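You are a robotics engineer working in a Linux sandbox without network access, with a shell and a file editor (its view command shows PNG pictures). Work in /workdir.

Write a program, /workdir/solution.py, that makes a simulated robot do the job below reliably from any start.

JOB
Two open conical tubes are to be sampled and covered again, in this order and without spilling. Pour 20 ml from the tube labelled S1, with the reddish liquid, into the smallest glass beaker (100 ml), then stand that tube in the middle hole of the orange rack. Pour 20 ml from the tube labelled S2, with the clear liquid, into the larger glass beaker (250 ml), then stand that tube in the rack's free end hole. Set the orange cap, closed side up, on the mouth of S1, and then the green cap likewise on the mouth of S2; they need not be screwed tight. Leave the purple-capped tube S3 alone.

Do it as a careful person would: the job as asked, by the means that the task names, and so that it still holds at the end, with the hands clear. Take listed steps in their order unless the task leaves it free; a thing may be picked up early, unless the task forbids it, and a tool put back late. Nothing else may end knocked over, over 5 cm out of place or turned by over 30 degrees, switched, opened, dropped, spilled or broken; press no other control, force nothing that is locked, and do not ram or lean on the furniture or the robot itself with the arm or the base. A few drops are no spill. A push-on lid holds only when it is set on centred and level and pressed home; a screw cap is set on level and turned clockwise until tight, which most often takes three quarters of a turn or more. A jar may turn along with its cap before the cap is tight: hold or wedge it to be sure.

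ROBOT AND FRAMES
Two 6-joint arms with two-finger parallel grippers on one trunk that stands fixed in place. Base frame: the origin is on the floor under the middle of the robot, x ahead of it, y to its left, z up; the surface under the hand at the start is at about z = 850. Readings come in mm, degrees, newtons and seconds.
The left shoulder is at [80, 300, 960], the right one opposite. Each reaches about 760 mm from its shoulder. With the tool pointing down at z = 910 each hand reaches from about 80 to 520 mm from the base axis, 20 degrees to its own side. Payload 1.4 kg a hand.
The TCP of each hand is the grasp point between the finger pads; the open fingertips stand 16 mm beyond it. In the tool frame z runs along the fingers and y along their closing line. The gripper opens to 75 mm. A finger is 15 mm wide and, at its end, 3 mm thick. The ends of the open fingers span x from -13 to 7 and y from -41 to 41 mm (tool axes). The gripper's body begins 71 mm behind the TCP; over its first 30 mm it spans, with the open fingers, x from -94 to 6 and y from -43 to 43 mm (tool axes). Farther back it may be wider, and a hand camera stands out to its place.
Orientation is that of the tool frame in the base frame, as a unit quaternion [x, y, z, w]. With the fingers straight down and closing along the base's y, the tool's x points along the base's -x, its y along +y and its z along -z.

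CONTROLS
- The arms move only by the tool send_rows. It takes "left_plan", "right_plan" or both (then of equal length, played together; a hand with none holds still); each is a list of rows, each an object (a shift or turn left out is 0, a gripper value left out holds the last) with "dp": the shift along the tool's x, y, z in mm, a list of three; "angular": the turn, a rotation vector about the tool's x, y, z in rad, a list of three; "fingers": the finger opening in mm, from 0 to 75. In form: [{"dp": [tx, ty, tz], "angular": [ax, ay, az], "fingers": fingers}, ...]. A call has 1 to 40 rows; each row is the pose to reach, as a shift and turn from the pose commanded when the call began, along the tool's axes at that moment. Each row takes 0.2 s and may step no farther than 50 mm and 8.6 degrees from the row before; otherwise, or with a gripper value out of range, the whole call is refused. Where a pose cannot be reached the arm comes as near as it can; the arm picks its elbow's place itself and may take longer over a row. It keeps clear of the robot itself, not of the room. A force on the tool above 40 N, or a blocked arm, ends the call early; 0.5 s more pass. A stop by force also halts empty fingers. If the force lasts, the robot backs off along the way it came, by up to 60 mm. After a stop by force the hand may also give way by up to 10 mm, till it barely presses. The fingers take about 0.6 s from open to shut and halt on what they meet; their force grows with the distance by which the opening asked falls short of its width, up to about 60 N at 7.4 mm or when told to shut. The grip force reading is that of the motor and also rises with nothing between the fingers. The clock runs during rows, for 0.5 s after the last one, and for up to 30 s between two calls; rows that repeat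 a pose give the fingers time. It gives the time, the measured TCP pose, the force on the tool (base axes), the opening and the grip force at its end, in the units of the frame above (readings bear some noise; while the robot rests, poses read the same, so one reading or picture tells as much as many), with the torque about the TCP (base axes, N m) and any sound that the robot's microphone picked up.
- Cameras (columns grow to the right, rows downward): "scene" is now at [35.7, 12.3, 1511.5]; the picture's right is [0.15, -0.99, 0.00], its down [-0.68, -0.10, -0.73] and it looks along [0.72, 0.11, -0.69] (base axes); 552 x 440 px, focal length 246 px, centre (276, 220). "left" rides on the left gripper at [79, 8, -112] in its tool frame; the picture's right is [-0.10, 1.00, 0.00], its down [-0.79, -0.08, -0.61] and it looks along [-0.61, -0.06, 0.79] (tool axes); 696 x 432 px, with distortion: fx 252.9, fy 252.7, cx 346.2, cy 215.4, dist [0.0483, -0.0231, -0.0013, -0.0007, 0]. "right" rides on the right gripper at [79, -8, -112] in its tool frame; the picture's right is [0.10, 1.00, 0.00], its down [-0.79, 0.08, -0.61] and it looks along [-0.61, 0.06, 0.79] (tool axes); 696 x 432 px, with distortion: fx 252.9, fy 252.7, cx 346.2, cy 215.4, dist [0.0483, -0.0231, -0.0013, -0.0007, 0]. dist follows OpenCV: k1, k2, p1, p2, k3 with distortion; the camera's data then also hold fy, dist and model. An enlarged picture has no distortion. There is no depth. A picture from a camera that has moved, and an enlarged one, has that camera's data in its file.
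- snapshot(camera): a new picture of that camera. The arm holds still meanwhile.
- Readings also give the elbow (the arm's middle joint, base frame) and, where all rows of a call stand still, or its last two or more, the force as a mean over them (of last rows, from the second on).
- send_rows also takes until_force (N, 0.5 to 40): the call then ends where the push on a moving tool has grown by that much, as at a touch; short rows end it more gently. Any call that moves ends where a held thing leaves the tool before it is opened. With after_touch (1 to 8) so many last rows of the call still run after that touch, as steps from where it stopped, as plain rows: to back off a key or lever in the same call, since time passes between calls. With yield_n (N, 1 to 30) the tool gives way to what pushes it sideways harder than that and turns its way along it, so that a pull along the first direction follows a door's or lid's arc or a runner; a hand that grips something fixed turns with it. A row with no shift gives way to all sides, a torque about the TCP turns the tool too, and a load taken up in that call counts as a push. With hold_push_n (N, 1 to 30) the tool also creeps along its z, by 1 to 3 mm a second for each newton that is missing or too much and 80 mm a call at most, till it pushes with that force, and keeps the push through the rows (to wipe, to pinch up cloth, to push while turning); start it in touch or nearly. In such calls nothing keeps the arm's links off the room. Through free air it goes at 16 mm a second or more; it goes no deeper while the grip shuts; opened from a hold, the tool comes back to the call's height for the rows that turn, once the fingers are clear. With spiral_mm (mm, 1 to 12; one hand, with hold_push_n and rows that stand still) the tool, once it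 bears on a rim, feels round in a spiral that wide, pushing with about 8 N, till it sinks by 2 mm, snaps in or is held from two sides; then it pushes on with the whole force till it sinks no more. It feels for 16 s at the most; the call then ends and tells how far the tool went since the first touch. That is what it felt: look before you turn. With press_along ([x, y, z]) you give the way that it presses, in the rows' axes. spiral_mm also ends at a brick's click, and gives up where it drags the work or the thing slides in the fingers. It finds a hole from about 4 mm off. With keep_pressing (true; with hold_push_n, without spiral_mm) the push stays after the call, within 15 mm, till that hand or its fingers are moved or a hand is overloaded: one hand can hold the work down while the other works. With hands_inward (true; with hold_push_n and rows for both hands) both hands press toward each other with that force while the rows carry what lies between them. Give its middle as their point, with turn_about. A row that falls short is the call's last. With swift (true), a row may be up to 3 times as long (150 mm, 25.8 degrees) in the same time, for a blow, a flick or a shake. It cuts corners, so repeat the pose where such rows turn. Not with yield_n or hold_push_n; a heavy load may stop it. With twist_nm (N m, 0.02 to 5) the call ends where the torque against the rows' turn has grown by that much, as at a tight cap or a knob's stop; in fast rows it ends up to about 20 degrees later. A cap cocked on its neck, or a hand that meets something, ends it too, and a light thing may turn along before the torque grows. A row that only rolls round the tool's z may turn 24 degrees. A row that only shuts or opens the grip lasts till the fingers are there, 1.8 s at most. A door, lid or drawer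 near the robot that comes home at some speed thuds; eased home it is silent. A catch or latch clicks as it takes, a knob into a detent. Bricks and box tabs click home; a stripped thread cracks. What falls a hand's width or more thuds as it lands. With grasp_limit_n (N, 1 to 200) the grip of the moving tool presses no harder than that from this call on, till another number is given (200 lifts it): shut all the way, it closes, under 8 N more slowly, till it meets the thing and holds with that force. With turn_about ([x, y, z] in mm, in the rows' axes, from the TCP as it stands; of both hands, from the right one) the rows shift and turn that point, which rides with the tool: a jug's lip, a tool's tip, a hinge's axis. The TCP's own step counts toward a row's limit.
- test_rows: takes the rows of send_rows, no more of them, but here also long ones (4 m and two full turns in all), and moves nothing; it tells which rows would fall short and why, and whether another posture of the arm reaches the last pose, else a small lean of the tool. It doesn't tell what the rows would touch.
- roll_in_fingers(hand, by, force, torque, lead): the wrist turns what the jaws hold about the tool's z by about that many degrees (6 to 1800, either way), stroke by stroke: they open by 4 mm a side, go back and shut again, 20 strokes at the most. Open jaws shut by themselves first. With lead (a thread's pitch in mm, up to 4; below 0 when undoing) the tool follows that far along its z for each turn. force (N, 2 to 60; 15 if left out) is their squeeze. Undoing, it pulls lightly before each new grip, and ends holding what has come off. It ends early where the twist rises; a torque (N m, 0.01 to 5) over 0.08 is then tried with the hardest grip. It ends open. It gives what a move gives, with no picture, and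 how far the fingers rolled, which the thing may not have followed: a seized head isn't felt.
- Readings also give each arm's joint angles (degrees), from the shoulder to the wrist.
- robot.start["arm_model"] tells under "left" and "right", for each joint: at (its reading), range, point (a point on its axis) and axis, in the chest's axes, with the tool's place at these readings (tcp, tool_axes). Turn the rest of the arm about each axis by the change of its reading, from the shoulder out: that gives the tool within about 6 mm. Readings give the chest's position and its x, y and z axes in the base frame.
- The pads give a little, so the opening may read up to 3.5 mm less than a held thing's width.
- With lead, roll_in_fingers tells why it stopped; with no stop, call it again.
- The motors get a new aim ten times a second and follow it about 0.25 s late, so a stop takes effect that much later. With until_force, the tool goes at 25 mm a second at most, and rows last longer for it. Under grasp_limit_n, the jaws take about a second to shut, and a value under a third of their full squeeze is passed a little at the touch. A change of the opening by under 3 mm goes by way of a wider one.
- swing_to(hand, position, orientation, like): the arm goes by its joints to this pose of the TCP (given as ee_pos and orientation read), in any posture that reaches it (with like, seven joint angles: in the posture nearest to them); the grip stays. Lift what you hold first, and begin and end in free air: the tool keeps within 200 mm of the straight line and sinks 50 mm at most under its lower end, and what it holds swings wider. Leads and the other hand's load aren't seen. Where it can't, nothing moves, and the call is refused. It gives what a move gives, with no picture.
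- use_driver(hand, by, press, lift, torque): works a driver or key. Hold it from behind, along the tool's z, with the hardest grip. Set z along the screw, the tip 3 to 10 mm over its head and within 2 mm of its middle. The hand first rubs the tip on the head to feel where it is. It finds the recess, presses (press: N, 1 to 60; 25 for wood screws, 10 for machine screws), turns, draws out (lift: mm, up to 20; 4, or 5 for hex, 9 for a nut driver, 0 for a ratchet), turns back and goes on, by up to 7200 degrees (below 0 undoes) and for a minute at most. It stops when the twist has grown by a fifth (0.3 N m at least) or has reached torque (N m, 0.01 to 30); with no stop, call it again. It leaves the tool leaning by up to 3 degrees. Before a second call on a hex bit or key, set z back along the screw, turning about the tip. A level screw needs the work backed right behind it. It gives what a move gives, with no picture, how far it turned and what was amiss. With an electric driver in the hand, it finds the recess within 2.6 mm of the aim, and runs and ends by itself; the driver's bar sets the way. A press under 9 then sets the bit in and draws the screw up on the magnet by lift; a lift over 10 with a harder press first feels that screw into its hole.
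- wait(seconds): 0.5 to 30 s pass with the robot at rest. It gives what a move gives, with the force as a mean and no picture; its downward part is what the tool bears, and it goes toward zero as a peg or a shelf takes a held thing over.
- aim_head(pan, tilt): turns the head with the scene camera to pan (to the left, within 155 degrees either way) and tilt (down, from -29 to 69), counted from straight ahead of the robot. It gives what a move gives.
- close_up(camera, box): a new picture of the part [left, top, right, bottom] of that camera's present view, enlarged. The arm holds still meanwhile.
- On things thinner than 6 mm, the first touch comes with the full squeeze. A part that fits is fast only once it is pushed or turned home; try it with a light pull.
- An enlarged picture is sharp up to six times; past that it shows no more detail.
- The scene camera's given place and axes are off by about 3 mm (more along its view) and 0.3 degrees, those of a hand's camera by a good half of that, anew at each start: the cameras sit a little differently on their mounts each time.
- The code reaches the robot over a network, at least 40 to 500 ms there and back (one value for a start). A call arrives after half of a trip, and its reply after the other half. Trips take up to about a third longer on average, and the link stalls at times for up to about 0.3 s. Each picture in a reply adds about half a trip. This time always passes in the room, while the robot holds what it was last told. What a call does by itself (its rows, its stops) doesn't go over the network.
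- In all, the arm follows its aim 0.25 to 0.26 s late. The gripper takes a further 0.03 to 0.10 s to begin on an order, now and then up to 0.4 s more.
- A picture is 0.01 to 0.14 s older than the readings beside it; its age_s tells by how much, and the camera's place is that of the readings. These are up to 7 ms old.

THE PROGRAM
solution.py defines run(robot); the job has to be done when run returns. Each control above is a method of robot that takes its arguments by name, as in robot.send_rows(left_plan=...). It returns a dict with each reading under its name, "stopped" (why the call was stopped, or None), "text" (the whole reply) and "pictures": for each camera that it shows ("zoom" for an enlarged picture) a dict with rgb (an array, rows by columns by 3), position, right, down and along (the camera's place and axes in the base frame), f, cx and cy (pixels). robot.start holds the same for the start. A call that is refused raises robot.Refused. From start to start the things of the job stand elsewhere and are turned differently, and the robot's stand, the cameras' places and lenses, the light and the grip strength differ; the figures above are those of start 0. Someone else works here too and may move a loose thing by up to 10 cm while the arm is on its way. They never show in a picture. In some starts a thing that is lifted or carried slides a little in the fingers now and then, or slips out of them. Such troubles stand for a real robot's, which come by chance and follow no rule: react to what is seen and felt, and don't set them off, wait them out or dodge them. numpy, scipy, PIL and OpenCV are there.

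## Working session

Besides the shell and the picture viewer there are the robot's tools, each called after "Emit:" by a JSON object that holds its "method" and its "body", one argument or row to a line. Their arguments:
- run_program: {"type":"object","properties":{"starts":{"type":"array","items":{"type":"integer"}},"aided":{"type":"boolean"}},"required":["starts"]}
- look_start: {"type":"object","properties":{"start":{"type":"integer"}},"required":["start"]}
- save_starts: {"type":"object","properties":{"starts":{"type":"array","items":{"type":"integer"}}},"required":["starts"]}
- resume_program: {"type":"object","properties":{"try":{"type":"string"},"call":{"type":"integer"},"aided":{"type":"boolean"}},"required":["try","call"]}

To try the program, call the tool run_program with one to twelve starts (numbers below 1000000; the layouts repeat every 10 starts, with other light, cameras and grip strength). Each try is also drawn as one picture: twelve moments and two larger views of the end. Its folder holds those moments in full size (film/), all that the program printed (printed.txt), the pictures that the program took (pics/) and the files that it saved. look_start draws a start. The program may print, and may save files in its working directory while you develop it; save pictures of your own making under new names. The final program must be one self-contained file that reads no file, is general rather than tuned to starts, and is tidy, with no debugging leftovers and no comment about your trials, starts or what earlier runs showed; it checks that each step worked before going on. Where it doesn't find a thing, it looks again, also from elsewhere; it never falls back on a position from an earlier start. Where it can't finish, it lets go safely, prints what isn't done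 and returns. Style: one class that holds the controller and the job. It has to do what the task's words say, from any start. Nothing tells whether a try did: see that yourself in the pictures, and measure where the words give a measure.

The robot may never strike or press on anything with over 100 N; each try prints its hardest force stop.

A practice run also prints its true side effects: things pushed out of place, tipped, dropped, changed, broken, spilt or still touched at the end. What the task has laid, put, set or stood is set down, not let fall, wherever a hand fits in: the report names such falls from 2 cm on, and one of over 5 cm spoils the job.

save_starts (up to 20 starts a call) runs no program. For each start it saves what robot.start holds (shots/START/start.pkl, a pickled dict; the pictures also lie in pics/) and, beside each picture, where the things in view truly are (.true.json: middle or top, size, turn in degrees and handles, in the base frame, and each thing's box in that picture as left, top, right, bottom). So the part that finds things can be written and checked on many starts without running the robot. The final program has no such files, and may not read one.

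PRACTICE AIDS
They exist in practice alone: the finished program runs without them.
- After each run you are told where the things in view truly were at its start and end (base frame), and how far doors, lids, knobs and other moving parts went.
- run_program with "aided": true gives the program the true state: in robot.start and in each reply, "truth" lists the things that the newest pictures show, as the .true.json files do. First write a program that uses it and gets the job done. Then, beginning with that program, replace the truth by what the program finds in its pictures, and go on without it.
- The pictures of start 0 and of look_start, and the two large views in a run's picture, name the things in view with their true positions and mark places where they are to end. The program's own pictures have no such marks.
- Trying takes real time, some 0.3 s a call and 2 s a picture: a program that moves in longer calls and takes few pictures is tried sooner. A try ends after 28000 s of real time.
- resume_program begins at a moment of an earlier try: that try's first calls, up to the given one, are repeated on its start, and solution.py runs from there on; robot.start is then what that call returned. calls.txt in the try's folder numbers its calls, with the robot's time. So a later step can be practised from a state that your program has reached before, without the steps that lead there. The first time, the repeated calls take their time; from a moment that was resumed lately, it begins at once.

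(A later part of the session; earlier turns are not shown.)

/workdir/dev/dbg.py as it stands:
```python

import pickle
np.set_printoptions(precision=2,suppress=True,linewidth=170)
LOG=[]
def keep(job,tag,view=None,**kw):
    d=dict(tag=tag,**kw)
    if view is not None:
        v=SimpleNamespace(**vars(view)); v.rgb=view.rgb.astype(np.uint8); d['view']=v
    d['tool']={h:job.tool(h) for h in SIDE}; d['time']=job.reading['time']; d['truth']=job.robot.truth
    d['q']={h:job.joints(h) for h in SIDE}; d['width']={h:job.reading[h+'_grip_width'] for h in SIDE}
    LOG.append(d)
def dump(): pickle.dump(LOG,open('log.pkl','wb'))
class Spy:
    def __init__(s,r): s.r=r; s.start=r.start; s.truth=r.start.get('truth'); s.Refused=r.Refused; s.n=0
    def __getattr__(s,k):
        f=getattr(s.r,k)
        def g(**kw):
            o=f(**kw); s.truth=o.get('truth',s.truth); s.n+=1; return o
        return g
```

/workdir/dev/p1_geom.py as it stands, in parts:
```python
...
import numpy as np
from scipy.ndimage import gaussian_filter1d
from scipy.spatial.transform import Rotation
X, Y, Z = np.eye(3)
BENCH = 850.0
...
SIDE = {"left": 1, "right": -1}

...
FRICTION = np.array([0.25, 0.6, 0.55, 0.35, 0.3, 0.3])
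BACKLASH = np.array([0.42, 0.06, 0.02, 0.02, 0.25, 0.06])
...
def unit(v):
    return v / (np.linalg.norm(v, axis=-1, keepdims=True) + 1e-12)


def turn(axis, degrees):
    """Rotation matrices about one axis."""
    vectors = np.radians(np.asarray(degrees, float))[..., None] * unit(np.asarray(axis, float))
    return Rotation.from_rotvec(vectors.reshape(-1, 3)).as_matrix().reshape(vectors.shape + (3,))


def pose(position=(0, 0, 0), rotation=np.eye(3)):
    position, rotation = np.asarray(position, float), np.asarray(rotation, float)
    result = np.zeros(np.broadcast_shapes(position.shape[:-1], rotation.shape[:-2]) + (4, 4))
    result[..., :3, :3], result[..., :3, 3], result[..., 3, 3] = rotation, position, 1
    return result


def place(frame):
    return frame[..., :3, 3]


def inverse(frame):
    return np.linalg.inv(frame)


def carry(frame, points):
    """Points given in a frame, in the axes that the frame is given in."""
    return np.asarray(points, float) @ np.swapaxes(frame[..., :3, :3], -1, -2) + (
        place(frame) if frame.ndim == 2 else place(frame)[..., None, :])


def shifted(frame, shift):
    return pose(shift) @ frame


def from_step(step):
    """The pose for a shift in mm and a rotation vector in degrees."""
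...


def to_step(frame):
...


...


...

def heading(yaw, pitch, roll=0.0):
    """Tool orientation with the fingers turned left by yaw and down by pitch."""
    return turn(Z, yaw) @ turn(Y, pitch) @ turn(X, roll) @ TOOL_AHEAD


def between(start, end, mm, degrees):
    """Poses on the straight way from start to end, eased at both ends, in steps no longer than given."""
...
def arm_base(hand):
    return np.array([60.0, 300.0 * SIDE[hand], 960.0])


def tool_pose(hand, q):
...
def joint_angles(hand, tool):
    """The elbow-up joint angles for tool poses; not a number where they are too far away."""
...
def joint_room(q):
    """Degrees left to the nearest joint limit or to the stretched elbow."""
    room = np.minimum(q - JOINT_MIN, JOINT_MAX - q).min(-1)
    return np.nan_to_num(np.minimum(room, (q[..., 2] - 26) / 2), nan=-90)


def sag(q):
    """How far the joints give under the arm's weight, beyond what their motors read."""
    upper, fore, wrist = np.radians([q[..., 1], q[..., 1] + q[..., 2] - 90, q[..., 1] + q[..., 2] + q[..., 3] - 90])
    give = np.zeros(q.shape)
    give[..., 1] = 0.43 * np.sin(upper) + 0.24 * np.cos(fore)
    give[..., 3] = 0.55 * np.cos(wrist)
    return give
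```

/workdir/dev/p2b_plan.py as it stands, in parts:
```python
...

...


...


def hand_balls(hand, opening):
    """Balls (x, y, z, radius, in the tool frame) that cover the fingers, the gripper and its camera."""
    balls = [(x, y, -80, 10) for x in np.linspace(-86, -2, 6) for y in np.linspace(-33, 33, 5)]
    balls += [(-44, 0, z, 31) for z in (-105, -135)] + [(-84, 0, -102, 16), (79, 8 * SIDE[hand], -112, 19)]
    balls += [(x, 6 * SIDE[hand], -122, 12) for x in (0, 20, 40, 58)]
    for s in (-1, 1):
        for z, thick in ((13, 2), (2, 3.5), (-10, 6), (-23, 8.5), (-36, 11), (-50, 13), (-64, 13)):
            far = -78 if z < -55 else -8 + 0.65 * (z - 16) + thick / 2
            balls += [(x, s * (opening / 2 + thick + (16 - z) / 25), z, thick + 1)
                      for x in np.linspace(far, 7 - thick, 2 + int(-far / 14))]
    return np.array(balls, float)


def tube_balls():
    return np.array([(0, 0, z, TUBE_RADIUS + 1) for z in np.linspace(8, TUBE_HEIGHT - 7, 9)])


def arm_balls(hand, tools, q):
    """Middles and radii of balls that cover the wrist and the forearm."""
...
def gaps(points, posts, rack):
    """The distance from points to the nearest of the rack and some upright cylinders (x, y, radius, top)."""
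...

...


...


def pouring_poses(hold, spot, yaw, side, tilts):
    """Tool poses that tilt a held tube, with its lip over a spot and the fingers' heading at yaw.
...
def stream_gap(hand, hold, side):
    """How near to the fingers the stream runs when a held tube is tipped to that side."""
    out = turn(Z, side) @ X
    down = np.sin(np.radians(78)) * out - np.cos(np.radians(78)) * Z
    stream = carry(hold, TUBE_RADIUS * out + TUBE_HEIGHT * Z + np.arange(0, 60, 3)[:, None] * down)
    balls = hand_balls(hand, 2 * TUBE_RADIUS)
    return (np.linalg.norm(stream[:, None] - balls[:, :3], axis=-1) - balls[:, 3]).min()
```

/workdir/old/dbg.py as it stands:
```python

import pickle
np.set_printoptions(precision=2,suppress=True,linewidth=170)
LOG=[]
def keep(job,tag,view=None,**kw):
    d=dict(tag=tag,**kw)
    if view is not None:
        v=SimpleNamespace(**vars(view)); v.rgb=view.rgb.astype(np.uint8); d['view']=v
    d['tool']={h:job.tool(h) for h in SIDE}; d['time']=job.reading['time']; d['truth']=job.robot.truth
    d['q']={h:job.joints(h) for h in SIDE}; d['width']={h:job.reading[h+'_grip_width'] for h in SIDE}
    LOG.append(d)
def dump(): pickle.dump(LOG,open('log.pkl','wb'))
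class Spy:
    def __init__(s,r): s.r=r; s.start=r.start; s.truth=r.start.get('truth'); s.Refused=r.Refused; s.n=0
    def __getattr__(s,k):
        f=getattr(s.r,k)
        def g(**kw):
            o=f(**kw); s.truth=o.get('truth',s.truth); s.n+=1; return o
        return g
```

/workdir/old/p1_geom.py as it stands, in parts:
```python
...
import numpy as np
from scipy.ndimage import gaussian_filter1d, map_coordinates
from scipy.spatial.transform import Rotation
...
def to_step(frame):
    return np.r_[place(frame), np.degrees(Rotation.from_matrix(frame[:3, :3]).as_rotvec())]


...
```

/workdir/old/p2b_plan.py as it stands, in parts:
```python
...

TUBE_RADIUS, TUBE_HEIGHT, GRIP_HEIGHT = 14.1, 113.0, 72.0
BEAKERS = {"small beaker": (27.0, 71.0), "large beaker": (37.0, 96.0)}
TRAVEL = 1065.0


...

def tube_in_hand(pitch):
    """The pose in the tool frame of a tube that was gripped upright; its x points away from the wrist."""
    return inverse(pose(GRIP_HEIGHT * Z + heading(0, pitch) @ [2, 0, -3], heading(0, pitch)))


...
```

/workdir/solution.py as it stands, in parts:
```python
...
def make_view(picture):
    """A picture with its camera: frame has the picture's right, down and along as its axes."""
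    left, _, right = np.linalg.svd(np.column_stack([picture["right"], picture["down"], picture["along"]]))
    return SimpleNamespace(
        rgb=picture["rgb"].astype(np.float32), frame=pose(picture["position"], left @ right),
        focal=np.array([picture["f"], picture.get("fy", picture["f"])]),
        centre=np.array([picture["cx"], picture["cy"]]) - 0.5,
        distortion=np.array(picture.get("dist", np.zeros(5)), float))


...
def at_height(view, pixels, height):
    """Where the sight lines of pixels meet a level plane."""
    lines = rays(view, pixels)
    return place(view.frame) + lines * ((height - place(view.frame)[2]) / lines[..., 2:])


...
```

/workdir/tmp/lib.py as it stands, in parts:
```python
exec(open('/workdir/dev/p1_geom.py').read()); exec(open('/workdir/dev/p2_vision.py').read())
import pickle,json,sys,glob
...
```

```bash
cd /workdir; mkdir -p old; cp dev/p*.py dev/dbg.py old/
cat > dev/p2_vision.py <<'E'


# ---------------------------------------------------------------- pictures

def make_view(picture, bench=None):
    """A picture with its camera: frame has the picture's right, down and along as its axes."""
    left, _, right = np.linalg.svd(np.column_stack([picture["right"], picture["down"], picture["along"]]))
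    rgb = picture["rgb"].astype(np.float32)
    return SimpleNamespace(
        rgb=rgb, bench=bench_colour(rgb) if bench is None else bench, blurs={},
        frame=pose(picture["position"], left @ right), focal=np.array([picture["f"], picture.get("fy", picture["f"])]),
        centre=np.array([picture["cx"], picture["cy"]]) - 0.5, distortion=np.array(picture.get("dist", np.zeros(5)), float))


def bench_colour(rgb):
    hue, saturation, value = np.moveaxis(cv2.cvtColor(rgb / 255, cv2.COLOR_RGB2HSV), -1, 0)
    beige = (hue > 20) & (hue < 110) & (saturation > 0.08) & (saturation < 0.45) & (value > 0.45)
    return np.median(rgb[beige] if beige.any() else rgb.reshape(-1, 3), 0)


def blurred(view, blur):
    """The logarithm of a picture's colours relative to the bench's, blurred."""
    if blur not in view.blurs:
        view.blurs[blur] = np.log((cv2.GaussianBlur(view.rgb, (0, 0), blur) + 10) / (view.bench + 10))
    return view.blurs[blur]


def project(view, points):
    local = (np.asarray(points, float) - place(view.frame)) @ view.frame[:3, :3]
    depth = np.maximum(local[..., 2], 1e-3)
    x, y = np.clip(local[..., 0] / depth, -1.8, 1.8), np.clip(local[..., 1] / depth, -1.3, 1.3)
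    if view.distortion.any():
        k1, k2, p1, p2, k3 = view.distortion
        r2 = x * x + y * y
        gain = 1 + r2 * (k1 + r2 * (k2 + r2 * k3))
        x, y = x * gain + 2 * p1 * x * y + p2 * (r2 + 2 * x * x), y * gain + p1 * (r2 + 2 * y * y) + 2 * p2 * x * y
    return np.stack([x, y], -1) * view.focal + view.centre


def rays(view, pixels):
    flat = (np.asarray(pixels, float) - view.centre) / view.focal
    if view.distortion.any():
        flat = cv2.undistortPoints(flat.reshape(-1, 1, 2), np.eye(3), view.distortion).reshape(flat.shape)
    return unit(np.concatenate([flat, np.ones(flat.shape[:-1] + (1,))], -1) @ view.frame[:3, :3].T)


def at_height(view, pixels, height):
    """Where the sight lines of pixels meet a level plane."""
    lines = rays(view, pixels)
    return place(view.frame) + lines * ((height - place(view.frame)[2]) / np.minimum(lines[..., 2:], -1e-3))


def in_view(view, pixels, margin=3):
    return ((pixels > margin) & (pixels < np.array(view.rgb.shape[1::-1]) - 1 - margin)).all(-1)


def sample(image, pixels):
    grid = np.ascontiguousarray(pixels.reshape(-1, pixels.shape[-2], 2), np.float32)
    values = cv2.remap(image, grid, None, cv2.INTER_LINEAR, borderMode=cv2.BORDER_REPLICATE)
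    return values.reshape(pixels.shape[:-1] + image.shape[2:])


def joined(curves):
    return tuple(np.concatenate(part) for part in zip(*curves))


def box(low, high):
    return np.array([(x, y, z) for x in (low[0], high[0]) for y in (low[1], high[1]) for z in (low[2], high[2])], float)


# ---------------------------------------------------------------- the rack, which also serves as a gauge

RACK_HOLES = np.array([-84.0, -42, 0, 42, 84])
RACK_TOP, RACK_UNDER, RACK_FLOOR, HOLE_RADIUS = 54.3, 50.1, 3.8, 15.5
RACK_BOARDS = [((-36, -110, 0), (36, 110, RACK_FLOOR)), ((-30, -110, 0), (30, -106, RACK_TOP)),
               ((-30, 106, 0), (30, 110, RACK_TOP)), ((-30, -110, RACK_UNDER), (30, 110, RACK_TOP))]


def orange(colours):
    """How orange colours are that are given relative to the bench's."""
    return colours[..., 0] - colours[..., 2]


def rack_edges():
    """Points on the rack's edges, and the edges' directions there."""
    def line(start, end, spacing):
        run = np.subtract(end, start)
        count = int(np.linalg.norm(run) / spacing)
        return start + run * ((np.arange(count) + 0.5) / count)[:, None], np.tile(unit(run), (count, 1))

    out = turn(Z, np.arange(0, 360, 15)) @ X
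    curves = [(HOLE_RADIUS * out + [0, hole, z], np.cross(Z, out)) for hole in RACK_HOLES for z in (RACK_UNDER, RACK_TOP)]
    for s in (-1, 1):
        curves += [line((s * x, -108, z), (s * x, 108, z), 5)
                   for x, z in ((36, 0), (36, RACK_FLOOR), (30, RACK_UNDER), (30, RACK_TOP))]
        curves += [line((s * 30, y, 6), (s * 30, y, 48), 4) for y in (-110, -106, 106, 110)]
        curves += [line((-x, s * 110, z), (x, s * 110, z), 4) for x, z in ((34, 0), (28, RACK_TOP))]
    return joined(curves)


def hits_rack(eye, lines):
    hit = []
    for low, high in RACK_BOARDS:
        a, b = (low - eye) / (lines + 1e-12), (high - eye) / (lines + 1e-12)
        enter, leave = np.minimum(a, b).max(-1), np.maximum(a, b).min(-1)
        hit.append((enter < leave) & (enter > 0))
    ends = [eye + lines * along[..., None] for along in (enter, leave)]
    for hole in RACK_HOLES:
        hit[-1] &= ~np.all([np.hypot(end[..., 0], end[..., 1] - hole) < HOLE_RADIUS for end in ends], 0)
    return np.any(hit, 0)


def rack_outline(view, frame):
    """The edge points that lie on the rack's outline in a view, their pixels and outward normals there."""
    eye = carry(inverse(frame), place(view.frame))
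    points, tangents = rack_edges()
    pixels = project(view, carry(frame, points))
    normals = unit(project(view, carry(frame, points + 0.2 * tangents)) - pixels)[:, ::-1] * [1, -1]
    scale = view.focal[0] / np.linalg.norm(eye - points, axis=1, keepdims=True)
    hit = [hits_rack(eye, rays(view, pixels + mm * scale * normals) @ frame[:3, :3]) for mm in (-1.8, -0.35, 0.35, 1.8)]
    keep = (hit[0] == hit[1]) & (hit[2] == hit[3]) & (hit[1] != hit[2]) & in_view(view, pixels)
    keep &= (carry(frame, points) - place(view.frame)) @ view.frame[:3, 2] > 20
    return points[keep], pixels[keep], (normals * np.where(hit[1], 1, -1)[:, None])[keep]


def orange_edges(view, pixels, normals, reach):
    """How far along each normal orange gives way to a pale background, and whether it does."""
    offsets = np.arange(-reach - 4, reach + 4.01, 0.5)
    profiles = sample(view.rgb, pixels[:, None] + normals[:, None] * offsets[:, None]) / view.bench
    beyond = profiles[:, np.minimum(np.arange(len(offsets)) + 6, len(offsets) - 1)]
    fall = -gaussian_filter1d(orange(profiles), 1.5, axis=1, order=1) * ((orange(beyond) < 0.25) & (beyond[..., 1] > 0.42))
    best = 8 + fall[:, 8:-8].argmax(1)
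    before, peak, after = (fall[np.arange(len(best)), best + k] for k in (-1, 0, 1))
    fine = np.clip(0.5 * (before - after) / np.minimum(before - 2 * peak + after, -1e-8), -1, 1)
    return offsets[best] + 0.5 * fine, (peak > 0.025) & (before <= peak) & (after <= peak)


def fit_rack(view, guess, spread, reach):
    """Moves the rack from a guessed pose until its outline lies on the picture's edges.

    spread is the guess's uncertainty in the rack's axes (mm, degrees), reach the first search width
    in pixels. Gives the pose and the weight of the evidence for it, or None if the rack is not there.
    """
    frame, prior = guess, np.diag(1 / np.array(spread, float) ** 2)
    for width in np.geomspace(reach, 2, 6).round():
        points, pixels, normals = rack_outline(view, frame)
        if len(points) < 30:
            return None
        offsets, found = orange_edges(view, pixels, normals, width)
        points, normals, targets = points[found], normals[found], (pixels + normals * offsets[:, None])[found]
        for _ in range(3):
            miss, *nudged = (((project(view, carry(frame @ from_step(step), points)) - targets) * normals).sum(1)
                             for step in 0.01 * np.eye(7, 6, -1))
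            slopes = (np.array(nudged) - miss).T / 0.01
            weighted = slopes.T / (1 + (4 * miss / width) ** 2) / (0.3 * width) ** 2
            pull = weighted @ miss + prior @ to_step(inverse(guess) @ frame)
            frame = frame @ from_step(-np.linalg.solve(weighted @ slopes + prior, pull))
    count = (np.abs(miss) < 1).sum()
    fit = SimpleNamespace(frame=frame, weight=weighted @ slopes, count=count, share=count / len(found))
    return fit if count >= 30 and fit.share >= 0.3 else None


def swivel_onto_rack(view, frame, degrees):
    """The rack's pose after the swivel about the camera that best lays it on the orange in the picture."""
    points, _, normals = rack_outline(view, frame)
    if not len(points):
        return frame
    mask = cv2.GaussianBlur((orange(view.rgb / view.bench) > 0.4).astype(np.float32), (0, 0), 2.5)
    steps = np.arange(-degrees, degrees + 0.1, 0.8)
    turns = np.stack(np.meshgrid(steps, steps, steps[::4]), -1).reshape(-1, 3)
    frames = view.frame @ from_step(np.hstack([0 * turns, turns])) @ inverse(view.frame) @ frame
    pixels = project(view, carry(frames, points))
    return frames[(sample(mask, pixels - 3 * normals) - sample(mask, pixels + 3 * normals)).sum(1).argmax()]


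def rough_rack(view):
    """The pose of the largest orange patch on the bench, with its y along the patch, or None."""
    mask = (orange(view.rgb / view.bench) > 0.5).astype(np.uint8)
    _, labels = cv2.connectedComponents(cv2.morphologyEx(mask, cv2.MORPH_CLOSE, np.ones((3, 3))))
    spots = at_height(view, np.argwhere(mask)[:, ::-1], BENCH + 0.7 * RACK_TOP)[:, :2] if mask.any() else np.zeros((0, 2))
    labels = labels[mask > 0] * ((spots > WORK_AREA[0]) & (spots < WORK_AREA[1])).all(1)
    if np.count_nonzero(labels) < 100:
        return None
    middle, size, angle = cv2.minAreaRect(spots[labels == np.bincount(labels[labels > 0]).argmax()].astype(np.float32))
    return pose((*middle, BENCH), turn(Z, angle + 90 * (size[0] > size[1])))
E
python3 - <<'E'
s=open('/workdir/dev/p1_geom.py').read()
s=s.replace("from scipy.ndimage import gaussian_filter1d, map_coordinates","from scipy.ndimage import gaussian_filter1d")
s=s.replace('BENCH = 850.0\n','BENCH = 850.0\nWORK_AREA = np.array([[300.0, -420.0], [790.0, 420.0]])\n')
s=s.replace('''    """The pose for a shift in mm and a rotation vector in degrees."""
    return pose(step[:3], Rotation.from_rotvec(np.radians(step[3:])).as_matrix())''','''    """The pose for a shift in mm and a rotation vector in degrees."""
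    return pose(step[..., :3], Rotation.from_rotvec(np.radians(step[..., 3:])).as_matrix())''')
s=s.replace('''    return np.r_[place(frame), np.degrees(Rotation.from_matrix(frame[:3, :3]).as_rotvec())]''','''    return np.concatenate([place(frame), np.degrees(Rotation.from_matrix(frame[..., :3, :3]).as_rotvec())], -1)


def upright(frame):
    """The same pose, turned by as little as makes its z point up."""
    return pose(place(frame), Rotation.align_vectors([Z], [frame[:3, 2]])[0].as_matrix() @ frame[:3, :3])


def lean(frame):
    return np.degrees(np.arccos(min(1, frame[2, 2])))''')
open('/workdir/dev/p1_geom.py','w').write(s)
s=open('/workdir/dev/p2b_plan.py').read()
s=s.replace('''TUBE_RADIUS, TUBE_HEIGHT, GRIP_HEIGHT = 14.1, 113.0, 72.0
BEAKERS = {"small beaker": (27.0, 71.0), "large beaker": (37.0, 96.0)}
TRAVEL = 1065.0
''','''TRAVEL, GRIP_HEIGHT = 1065.0, 72.0
''')
s=s.replace('''def tube_in_hand(pitch):
    """The pose in the tool frame of a tube that was gripped upright; its x points away from the wrist."""
    return inverse(pose(GRIP_HEIGHT * Z + heading(0, pitch) @ [2, 0, -3], heading(0, pitch)))
''','''def held_at(pitch, point, height):
    """The pose in the tool frame of an upright thing whose axis passes a point of the fingers at some height."""
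    return inverse(pose(height * Z - heading(0, pitch) @ point, heading(0, pitch)))


# How things are taken: the hold, the opening, the squeeze, and the height from which the hand comes down.
TUBE_GRIP = SimpleNamespace(hold=held_at(28, (-2, 0, 3), GRIP_HEIGHT), opening=70, force=40, above=62)
CAP_GRIP = SimpleNamespace(hold=held_at(58, (4.9, 0, 17.3), 2.2), opening=64, force=15, above=30)
''')
open('/workdir/dev/p2b_plan.py','w').write(s)
E
cat > dev/p2c_glass.py <<'E'


# ---------------------------------------------------------------- finding round things

TUBE_RADIUS, TUBE_HEIGHT, BORE = 14.0, 113.0, 13.2
CAP_RADIUS, CAP_HEIGHT = 17.4, 11.6

# Ways in which a thing's pose is searched: shifts in mm and turns in degrees, in its own axes.
SLIDE, SHIFT = np.eye(6)[:2], np.eye(6)[:3]
FREE = np.eye(6)[:5]


def arc(eye, radius, height, first, last, count, up):
    """Points, tangents and outward directions on a ring, between two angles counted from the eye's side."""
    angles = np.arctan2(eye[1], eye[0]) + np.radians(np.linspace(first, last, count))
    out = np.column_stack([np.cos(angles), np.sin(angles), np.zeros(count)])
    return radius * out + height * Z, np.cross(Z, out), np.tile(up * Z, (count, 1))


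def sides(eye, radius, low, high, count):
    """The same for the two lines along which a cylinder turns away from the eye."""
    spread = np.degrees(np.arccos(min(1, radius / np.hypot(eye[0], eye[1]))))
    feet = np.repeat(arc(eye, radius, 0, -spread, spread, 2, 0)[0], count, 0)
    return feet + np.tile(np.linspace(low, high, count), 2)[:, None] * Z, np.tile(Z, (2 * count, 1)), unit(feet)


def cylinder(eye, radius, low, high, count):
    """The outline of a cylinder, with about count points on each of its four parts."""
    far, near = (100, 260), (-80, 80)
    return joined([arc(eye, radius, high, *(far if eye[2] > high else near), count, 1),
                   arc(eye, radius, low, *(near if eye[2] > low else far), count, -1),
                   sides(eye, radius, low + 1, high - 1, int(np.clip(count * (high - low) / (3 * radius), 4, count)))])


def plastic_contrast(inside, _on, outside):
    return ((inside - outside) @ np.array([[-1, 0], [0, -1.6], [1, 1]], np.float32)).max(-1) / 0.08


def glass_contrast(inside, on, outside):
    return (np.minimum(inside, outside) - on).mean(-1) / 0.04


def tube_shape(red):
    def body(colours):
        redness = colours[..., 0] - colours[..., 1]
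        return (redness > 0.3) if red else (redness < 0.1) & (colours[..., 2] - colours[..., 0] > 0.05)
    return SimpleNamespace(radius=TUBE_RADIUS, height=TUBE_HEIGHT, contrast=plastic_contrast, body=body, heights=(20, 28),
                           edges=lambda eye: cylinder(eye, TUBE_RADIUS, 0, TUBE_HEIGHT, 18))


def cap_shape(tint):
    tint = np.array(tint, np.float32)
    return SimpleNamespace(radius=CAP_RADIUS, height=CAP_HEIGHT, heights=(6, 11), body=lambda colours: colours @ tint > 0.45,
                           contrast=lambda inside, _on, outside: (inside - outside) @ tint / 0.5,
                           edges=lambda eye: cylinder(eye, CAP_RADIUS, 0, CAP_HEIGHT, 22))


def beaker_shape(radius, height):
    return SimpleNamespace(radius=radius + 1, height=height, contrast=glass_contrast, heights=(0.6 * height, 0.8 * height),
                           body=lambda colours: (np.ptp(colours, axis=-1) < 0.2) & (colours[..., 1] > -0.6),
                           edges=lambda eye: arc(eye, radius, height, -115, 115, 50, 1))


SHAPES = {"S1": tube_shape(True), "S2": tube_shape(False),
          "small beaker": beaker_shape(26.4, 70.5), "large beaker": beaker_shape(36.4, 95.5),
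          "orange cap": cap_shape((1.2, -0.6, -0.6)), "green cap": cap_shape((-1, 1, 0))}
PURPLE_CAP = cap_shape((0, -1, 1))
TUBE_TOP = SimpleNamespace(radius=TUBE_RADIUS, height=TUBE_HEIGHT, contrast=plastic_contrast, body=None,
                           edges=lambda eye: sides(eye, TUBE_RADIUS, 60, TUBE_HEIGHT - 12, 24))


def extent(shape, frame):
    return carry(frame, box((-shape.radius, -shape.radius, 0), (shape.radius, shape.radius, shape.height)))


def match(view, shape, frames, mm):
    """For each pose of a shape, how well the picture bears it out to within some mm, up to 1."""
    eye = carry(inverse(frames[len(frames) // 2]), place(view.frame))
    blur = round(float(np.clip(mm * view.focal[0] / np.linalg.norm(eye), 0.9, 8)), 1)
    points, tangents, outward = shape.edges(eye)
    pixels, ahead, beyond = (project(view, carry(frames, points + 0.1 * way)) for way in (0, tangents, outward))
    normals = unit(ahead - pixels)[..., ::-1] * [1, -1]
    normals *= np.sign((normals * (beyond - pixels)).sum(-1, keepdims=True)) * 1.5 * blur
    evidence = np.tanh(shape.contrast(*(sample(blurred(view, blur), pixels + k * normals) for k in (-1, 0, 1))))
    score = (np.maximum(evidence, -0.3) * in_view(view, pixels)).mean(-1)
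    if shape.body is None:
        return score
    body = np.vstack([arc(eye, 0.9 * shape.radius, z, -40, 40, 5, 0)[0] for z in shape.heights])
    return score * (0.3 + 0.7 * shape.body(sample(blurred(view, blur), project(view, carry(frames, body)))).mean(-1))


def home_in(views, shape, frame, ways, reach):
    """Searches round a pose along some ways (steps of about 1 mm), coarsely first. Gives the best pose and its match."""
    step = max(reach / {1: 12, 2: 12, 3: 6}.get(len(ways), 2), 0.4)
    while True:
        offsets = np.arange(-round(reach / step), round(reach / step) + 1) * step
        frames = frame @ from_step(np.stack(np.meshgrid(*[offsets] * len(ways)), -1).reshape(-1, len(ways)) @ ways)
        scores = np.mean([match(view, shape, frames, 0.6 * step) for view in views], 0)
        frame = frames[scores.argmax()]
        if step < 0.1:
            return frame, scores.max()
        reach, step = step * (1.5 if len(ways) < 4 else 1), step / 2


def search(view, shape, taken):
    """The best place for a shape standing on the bench, of those that are not taken, and its match."""
    spots = np.mgrid[slice(*WORK_AREA[:, 0], 4), slice(*WORK_AREA[:, 1], 4), BENCH:BENCH + 1].reshape(3, -1).T
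    spots = spots[in_view(view, project(view, spots + 0.7 * shape.height * Z), 10) & ~taken(spots)]
    if not len(spots):
        return pose(), 0.0
    away = place(view.frame) - spots
    spots, away = (part[np.argsort(np.linalg.norm(away, axis=1))] for part in (spots, away))
    frames = pose(spots, turn(Z, np.degrees(np.arctan2(away[:, 1], away[:, 0]))))
    scores = np.concatenate([match(view, shape, part, 2) for part in np.array_split(frames, 1 + len(frames) // 1000)])
    return max((home_in([view], shape, pose(spots[i]), SLIDE, 4) for i in np.argsort(scores)[-5:]), key=lambda found: found[1])
E
cat > dev/p3_arm.py <<'E'


class Trouble(Exception):
    """A step that did not work out."""


class Job:
    def __init__(self, robot):
        self.robot, self.reading = robot, robot.start
        self.views = {name: make_view(picture) for name, picture in robot.start["pictures"].items()}
        self.arms = {hand: self.new_arm(hand) for hand in SIDE}
        self.rack = None
        self.loose = {}                 # name: pose, of what stands on the bench
        self.racked = {"S3": -84}       # name: hole, of the tubes in the rack
        self.capped = {}                # cap: the tube that it is on

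    # ------------------------------------------------------------ the arms' true poses

    def new_arm(self, hand):
        """What is known of an arm. errors: joint offsets, base shift, camera shift and camera turn."""
        q = self.joints(hand)
        read = pose(self.reading[hand + "_ee_pos"], Rotation.from_quat(self.reading[hand + "_orientation"]).as_matrix())
        return SimpleNamespace(start=q, aim=q, errors=np.zeros(15), sightings=[], lead=np.array([-FRICTION, FRICTION]),
                               mount=inverse(read) @ self.views[hand].frame, load=None, hold=None)

    def joints(self, hand):
        """The joint readings, made finer by the tool's position, which is read with more digits."""
        q = np.array(self.reading[hand + "_joint angles"], float)[[0, 1, 3, 4, 5, 6]]
        if hand == "left":
            q = q * [-1, 1, 1, 1, -1, -1] + [0, 0, 0, 0, 180, 0]
        places = place(tool_pose(hand, q + 0.01 * np.eye(7, 6, -1)))
        slopes = (places[1:] - places[0]) / 0.01
        return q + slopes @ np.linalg.solve(slopes.T @ slopes + 4 * np.eye(3), self.reading[hand + "_ee_pos"] - places[0])

    def true_pose(self, hand, q, lag, errors):
        return shifted(tool_pose(hand, q + errors[:6] + sag(q) + BACKLASH * lag), errors[6:9])

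    def tool(self, hand):
        arm, q = self.arms[hand], self.joints(hand)
        return self.true_pose(hand, q, np.clip(q - arm.aim, -1, 1), arm.errors)

    def joints_for(self, hand, tool):
        """The joint readings at which the tool truly has this pose."""
        errors = self.arms[hand].errors
        q = joint_angles(hand, shifted(tool, -errors[6:9])) - errors[:6]
        return q - sag(q)

    def mount(self, hand, errors):
        return shifted(self.arms[hand].mount, errors[9:12]) @ from_step(np.r_[0, 0, 0, errors[12:]])

    def learn_arm(self, hand):
        """Fits the arm's errors to all that its camera has seen of the rack."""
        arm = self.arms[hand]
        q, lag, seen, root = (np.array(part) for part in zip(*arm.sightings))

        def misses(errors):
            steps = to_step(inverse(self.true_pose(hand, q, lag, errors) @ self.mount(hand, errors) @ seen) @ self.rack)
            at_start = place(self.true_pose(hand, arm.start, 0, errors) - tool_pose(hand, arm.start))
            return np.r_[np.einsum("nij,ni->nj", root, steps).ravel(), errors[:6] / [0.7, 0.7, 0.7, 3, 2, 3],
                         at_start / [6, 6, 3], errors[9:12] / 1.7, errors[12:] / 0.2]

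        for _ in range(4):
            miss = misses(arm.errors)
            slopes = np.column_stack([(misses(arm.errors + 1e-3 * axis) - miss) / 1e-3 for axis in np.eye(15)])
            arm.errors = arm.errors - np.linalg.lstsq(slopes, miss, rcond=None)[0]

    def sight_rack(self, hand):
        """Finds the rack in the hand's camera and learns from it where the hand truly is."""
        arm, view = self.arms[hand], self.look(hand)
        guess = self.rack if len(arm.sightings) > 1 else swivel_onto_rack(view, self.rack, 4 if arm.sightings else 9)
        fit = fit_rack(view, guess, [15, 15, 15, 4, 4, 4], 10)
        if fit and fit.share > 0.4:
            lever = np.eye(6)
            lever[:3, 3:] = np.radians(np.cross(np.eye(3), carry(inverse(fit.frame), place(view.frame))))
            noise = inverse(fit.weight + 1e-4 * np.eye(6)) + lever @ np.diag([0.5] * 3 + [0.1] * 3) ** 2 @ lever.T
            q = self.joints(hand)
            arm.sightings.append((q, np.clip(q - arm.aim, -1, 1), inverse(view.frame) @ fit.frame,
                                  np.linalg.cholesky(inverse(noise))))
            self.learn_arm(hand)

    def calibrate(self, hand):
        """Shows the rack to the hand's camera from six poses, and makes sure that it has stayed in place."""
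        arm, side = self.arms[hand], SIDE[hand]
        for _ in range(3):
            rack, arm.sightings = self.rack, []
            for x, y, z, yaw, pitch, roll in ((-110, 130, 190, 0, 62, 0), (-70, 60, 190, -25, 66, -35),
                                              (-40, 100, 230, 0, 45, -70), (-130, 90, 190, 10, 30, 0),
                                              (-90, 130, 220, -10, 40, 65), (-90, 110, 210, 15, 45, 0)):
                point = place(rack) + [x, side * y, z]
                tool = pose(point, heading(self.bearing(hand, point) + side * yaw, pitch, side * roll))
                if self.reaches(hand, tool):
                    self.move(hand, tool)
                    self.sight_rack(hand)
            self.park(hand)
            self.find_rack()
            if len(arm.sightings) >= 4 and np.linalg.norm(place(self.rack) - place(rack)) < 2:
                return
        raise Trouble(f"the {hand} hand's camera does not make out the rack")

    # ------------------------------------------------------------ moving

    def play(self, hand, aims, fingers=None, **options):
        """Sends the arm through these joint aims, one to a row."""
        arm = self.arms[hand]
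        for first in range(0, len(aims), 40):
            part = np.array(aims[first:first + 40])
            steps = to_step(inverse(tool_pose(hand, arm.aim)) @ tool_pose(hand, part))
            rows = [{"dp": step[:3].tolist(), "angular": np.radians(step[3:]).tolist()} for step in steps]
            if fingers is not None:
                rows[0]["fingers"] = float(fingers)
            self.reading = self.robot.send_rows(**{hand + "_plan": rows}, **options)
            arm.aim = part[-1]
            if self.reading["stopped"] or np.abs(self.joints(hand) - arm.aim).max() > 6:
                arm.aim = self.joints(hand)
                raise Trouble(f"the {hand} arm stopped short ({self.reading['stopped']})")

    def reaches(self, hand, tools):
        return joint_room(self.joints_for(hand, tools)).min() > 0

    def follow(self, hand, tools, fingers=None):
        """Moves the tool through true poses, with each joint's aim ahead by what its friction takes."""
        if not self.reaches(hand, tools):
            raise Trouble(f"a pose is out of the {hand} arm's reach")
        arm, now = self.arms[hand], self.joints(hand)
        aims, mark, way = [], self.joints_for(hand, self.tool(hand)), np.zeros(6)
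        for q in self.joints_for(hand, tools):
            moving = np.abs(q - mark) > 0.07
            way, mark = np.where(moving, np.sign(q - mark), way), np.where(moving, q, mark)
            aims.append(np.where(way == 0, arm.aim, q + np.where(way > 0, arm.lead[1], arm.lead[0]) * (1 + BACKLASH)))
        self.play(hand, aims + aims[-1:], fingers)
        lead, moved = arm.aim - self.joints(hand), (self.joints(hand) - now) * way > 0.25
        for joint in np.flatnonzero(moved):
            known = arm.lead[int(way[joint] > 0)]
            known[joint] += 0.5 * np.clip(lead[joint] - known[joint], -0.3, 0.3)

    def move(self, hand, target, mm=30, degrees=6, fingers=None):
        self.follow(hand, between(self.tool(hand), target, mm, degrees), fingers)

    def settle(self, hand, target, point=(0, 0, 0), mm=0.5):
        """Nudges the joints until a point that rides with the tool is where the target pose has it."""
        arm = self.arms[hand]
        for _ in range(6):
            if np.linalg.norm(carry(self.tool(hand), point) - carry(target, point)) < mm:
                return
            change = self.joints_for(hand, target) - self.joints_for(hand, self.tool(hand))
            lead, (back, forth) = arm.aim - self.joints(hand), arm.lead + 0.1 * (arm.lead[::-1] - arm.lead)
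            slack = np.where(change > 0, np.maximum(forth - lead, 0), np.minimum(back - lead, 0))
            slack = np.clip(slack, -np.abs(change) / (BACKLASH + 1e-3), np.abs(change) / (BACKLASH + 1e-3))
            nudge = np.where(np.abs(change) > 0.025, np.clip(change, -0.5, 0.5) + (1 - BACKLASH) * slack, 0)
            self.play(hand, [arm.aim + nudge] * 2)

    def rise(self, hand, mm=15):
        """Straight up to the height at which hand and load clear everything."""
        tool = self.tool(hand)
        if place(tool)[2] < TRAVEL - 30:
            self.move(hand, at_travel(tool), mm)

    def park(self, hand):
        self.rise(hand)
        self.move(hand, pose((345, 340 * SIDE[hand], TRAVEL), heading(0, 56)), 25 if self.arms[hand].load else 35)

    def grip(self, hand, opening, **options):
        self.play(hand, [self.arms[hand].aim] * 4, opening, **options)

    def holds(self, hand):
        return abs(self.reading[hand + "_grip_width"] + 1 - 2 * SHAPES[self.arms[hand].load].radius) < 3.5

    # ------------------------------------------------------------ looking

    def look(self, camera, around=None, margin=0.2):
        """A picture with the camera's true pose; enlarged to the points in around, if there are any."""
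        wide = self.views[camera]
        if camera in SIDE:
            wide.frame = self.tool(camera) @ self.mount(camera, self.arms[camera].errors)
        if around is None:
            view = self.views[camera] = make_view(self.robot.snapshot(camera=camera)["pictures"][camera])
        else:
            size, pixels = np.array(wide.rgb.shape[1::-1]), project(wide, around)
            half = size * np.clip((np.ptp(pixels, axis=0) / size).max() * (1 + margin), 1 / 6, 0.95) / 2
            middle = np.clip((pixels.min(0) + pixels.max(0)) / 2, half, size - half)
            part = np.r_[middle - half, middle + half].round().astype(int).tolist()
            view = make_view(self.robot.close_up(camera=camera, box=part)["pictures"]["zoom"], wide.bench)
        if camera in SIDE:
            view.frame = wide.frame
        return view

    def find_rack(self):
        """Finds the rack with the head's camera. Its y points from the end with S3 to the other."""
        for pan in (None, 12, -12, 0):
            if pan is not None:
                self.reading = self.robot.aim_head(pan=pan, tilt=48)
            known = self.rack if pan is None else None
            guess = rough_rack(self.look("scene")) if known is None else known
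            if guess is None:
                continue
            view = self.look("scene", carry(guess, box((-36, -110, 0), (36, 110, 120))))
            fit = fit_rack(view, guess, [15, 15, 0.01, 0.01, 0.01, 10], 25 if known is None else 8)
            if fit and fit.share > 0.4:
                ends = [fit.frame, fit.frame @ pose(rotation=turn(Z, 180))]
                cap = pose((0, self.racked["S3"], RACK_FLOOR + TUBE_HEIGHT - 9))
                self.rack = max(ends, key=lambda end: home_in([view], PURPLE_CAP, end @ cap, SLIDE, 8)[1])
                return
        raise Trouble("the rack is not to be seen")

    def spot(self, camera, name, frame, reach=12):
        """Whether a camera sees a thing standing about there; if so, its place is noted."""
        shape = SHAPES[name]
        found, score = home_in([self.look(camera, extent(shape, frame), 0.4)], shape, frame, SLIDE, reach)
        if score > 0.35:
            self.loose[name] = found
        return score > 0.35

    def hunt(self, camera, name):
        """Searches the bench for a thing."""
        shape = SHAPES[name]
        parts = [box((345, y - 150, BENCH), (720, y + 150, BENCH + 80)) for y in (-170, 0, 170)]
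        views = [self.look(camera, part, 0) for part in parts] if camera == "scene" else [self.look(camera)]

        def taken(spots):
            return gaps(spots + Z, self.posts([name]), self.rack) < shape.radius - 6
        frame, score = max((search(view, shape, taken) for view in views), key=lambda found: found[1])
        return score > 0.15 and self.spot(camera, name, frame)

    def survey(self, *needed):
        """Brings the places of all things up to date. For those needed now the hands' cameras search too."""
        self.find_rack()
        away = [arm.load for arm in self.arms.values()] + [*self.racked, *self.capped]
        lost = [name for name in SHAPES if name not in away
                and not (name in self.loose and self.spot("scene", name, self.loose[name]))]
        last = {name: self.loose.pop(name) for name in lost if name in self.loose}
        for name in lost:
            found = self.hunt("scene", name)
            for hand in SIDE:
                if name in needed and not found:
                    self.move(hand, pose((400, 170 * SIDE[hand], TRAVEL + 30), heading(-10 * SIDE[hand], 62)))
                    found = self.hunt(hand, name)
                    self.park(hand)
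            if not found and name in last:
                self.loose[name] = last[name]
            if not found and name in needed:
                raise Trouble(f"{name} is not to be seen")
E
cat > dev/p4_plan.py <<'E'

    # ------------------------------------------------------------ planning

    def hole(self, offset):
        """The pose of a tube that stands in a hole of the rack."""
        return self.rack @ pose((0, offset, RACK_FLOOR))

    def posts(self, skip=()):
        """The things as upright cylinders: x, y, radius and the height of the top."""
        return ([(*place(frame)[:2], SHAPES[name].radius + 0.5, BENCH + SHAPES[name].height)
                 for name, frame in self.loose.items() if name not in skip]
                + [(*place(self.hole(offset))[:2], CAP_RADIUS, BENCH + 123)
                   for name, offset in self.racked.items() if name not in skip])

    def room(self, hand, tools, opening, skip=(), hold=None):
        """For each pose, the least gap in mm between the arm, with the tube it holds, and the things."""
        q = self.joints_for(hand, tools)
        reach = joint_room(q)
        balls = hand_balls(hand, opening)
        if hold is not None:
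            balls = np.vstack([balls, np.column_stack([carry(hold, tube_balls()[:, :3]), tube_balls()[:, 3]])])
        middles, radii = arm_balls(hand, tools, np.nan_to_num(q))
        points, radii = np.concatenate([carry(tools, balls[:, :3]), middles], -2), np.r_[balls[:, 3], radii]
        gap = (gaps(points, self.posts(skip), self.rack) - radii).min(-1)
        return np.where(reach < 3, -100, np.minimum(gap, 4 * reach))

    def bearing(self, hand, point):
        away = point - arm_base(hand)
        return np.degrees(np.arctan2(away[1], away[0]))

    def plan_reach(self, hand, point, hold, opening, skip, offsets=np.arange(-60, 61, 5.0)):
        """The best way to face an upright thing at a point, coming from above: its worth and the tool's pose."""
        tools = pose(point, turn(Z, self.bearing(hand, point) + offsets)) @ inverse(hold)
        rises = np.array([0, 25, 50, 90, TRAVEL - place(tools[0])[2]])
        room = self.room(hand, pose(rises[:, None, None] * Z) @ tools, opening, skip).min(0)
        worth = np.minimum(room, 22) - 0.06 * np.abs(offsets)
        return worth.max(), tools[worth.argmax()]

    def plan_pour(self, hand, name, beaker, hold):
        """The best way to pour into a beaker: its worth, and the spot, yaw and side for pouring_poses."""
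        rim = carry(self.loose[beaker], SHAPES[beaker].height * Z)
        tilts, offsets = np.array([0, 15, 30, 42, 52, 60, 66, 72, 78, 83, 88]), np.arange(-48, 49, 8.0)
        best = (-np.inf, None)
        for side in (-72, -64, -56, -48, 48, 56, 64, 72):
            dry = stream_gap(hand, hold, side)
            for height in (20, 28, 38, 50):
                ways = [(rim + height * Z, self.bearing(hand, rim) + offset, side) for offset in offsets]
                tools = np.array([pouring_poses(hold, *way, tilts) for way in ways])
                room = np.minimum(self.room(hand, tools, 2 * TUBE_RADIUS, [name, beaker], hold).min(1),
                                  self.room(hand, tools, 2 * TUBE_RADIUS, [name], hold).min(1) + 8)
                worth = np.minimum(room, 18) - 0.04 * np.abs(offsets) - 0.15 * (height - 20) - 1.5 * max(0, 11 - dry)
                if worth.max() > best[0]:
                    best = worth.max(), ways[worth.argmax()]
        return best

    def plan_watch(self, hand, point, yaw):
        """A pose from which a free hand sees a point, as nearly as it can at a right angle to the heading yaw."""
        yaws = np.arange(-100, 101, 5.0)
        tools = pose(point * [1, 1, 0] + (BENCH + 205) * Z - turn(Z, yaws) @ (135 * X), heading(yaws, 50))
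        worth = np.minimum(joint_room(self.joints_for(hand, tools)), 12) - 0.1 * np.abs(yaws - yaw + 90 * SIDE[hand])
        return tools[worth.argmax()]
E
python3 - <<'E'
s=open('/workdir/dev/p2b_plan.py').read()
s=s.replace('''def hand_balls(''','''def at_travel(tool):
    return shifted(tool, (TRAVEL - place(tool)[2]) * Z)


def hand_balls(''',1)
open('/workdir/dev/p2b_plan.py','w').write(s)
E
```

```text
(no output)
```

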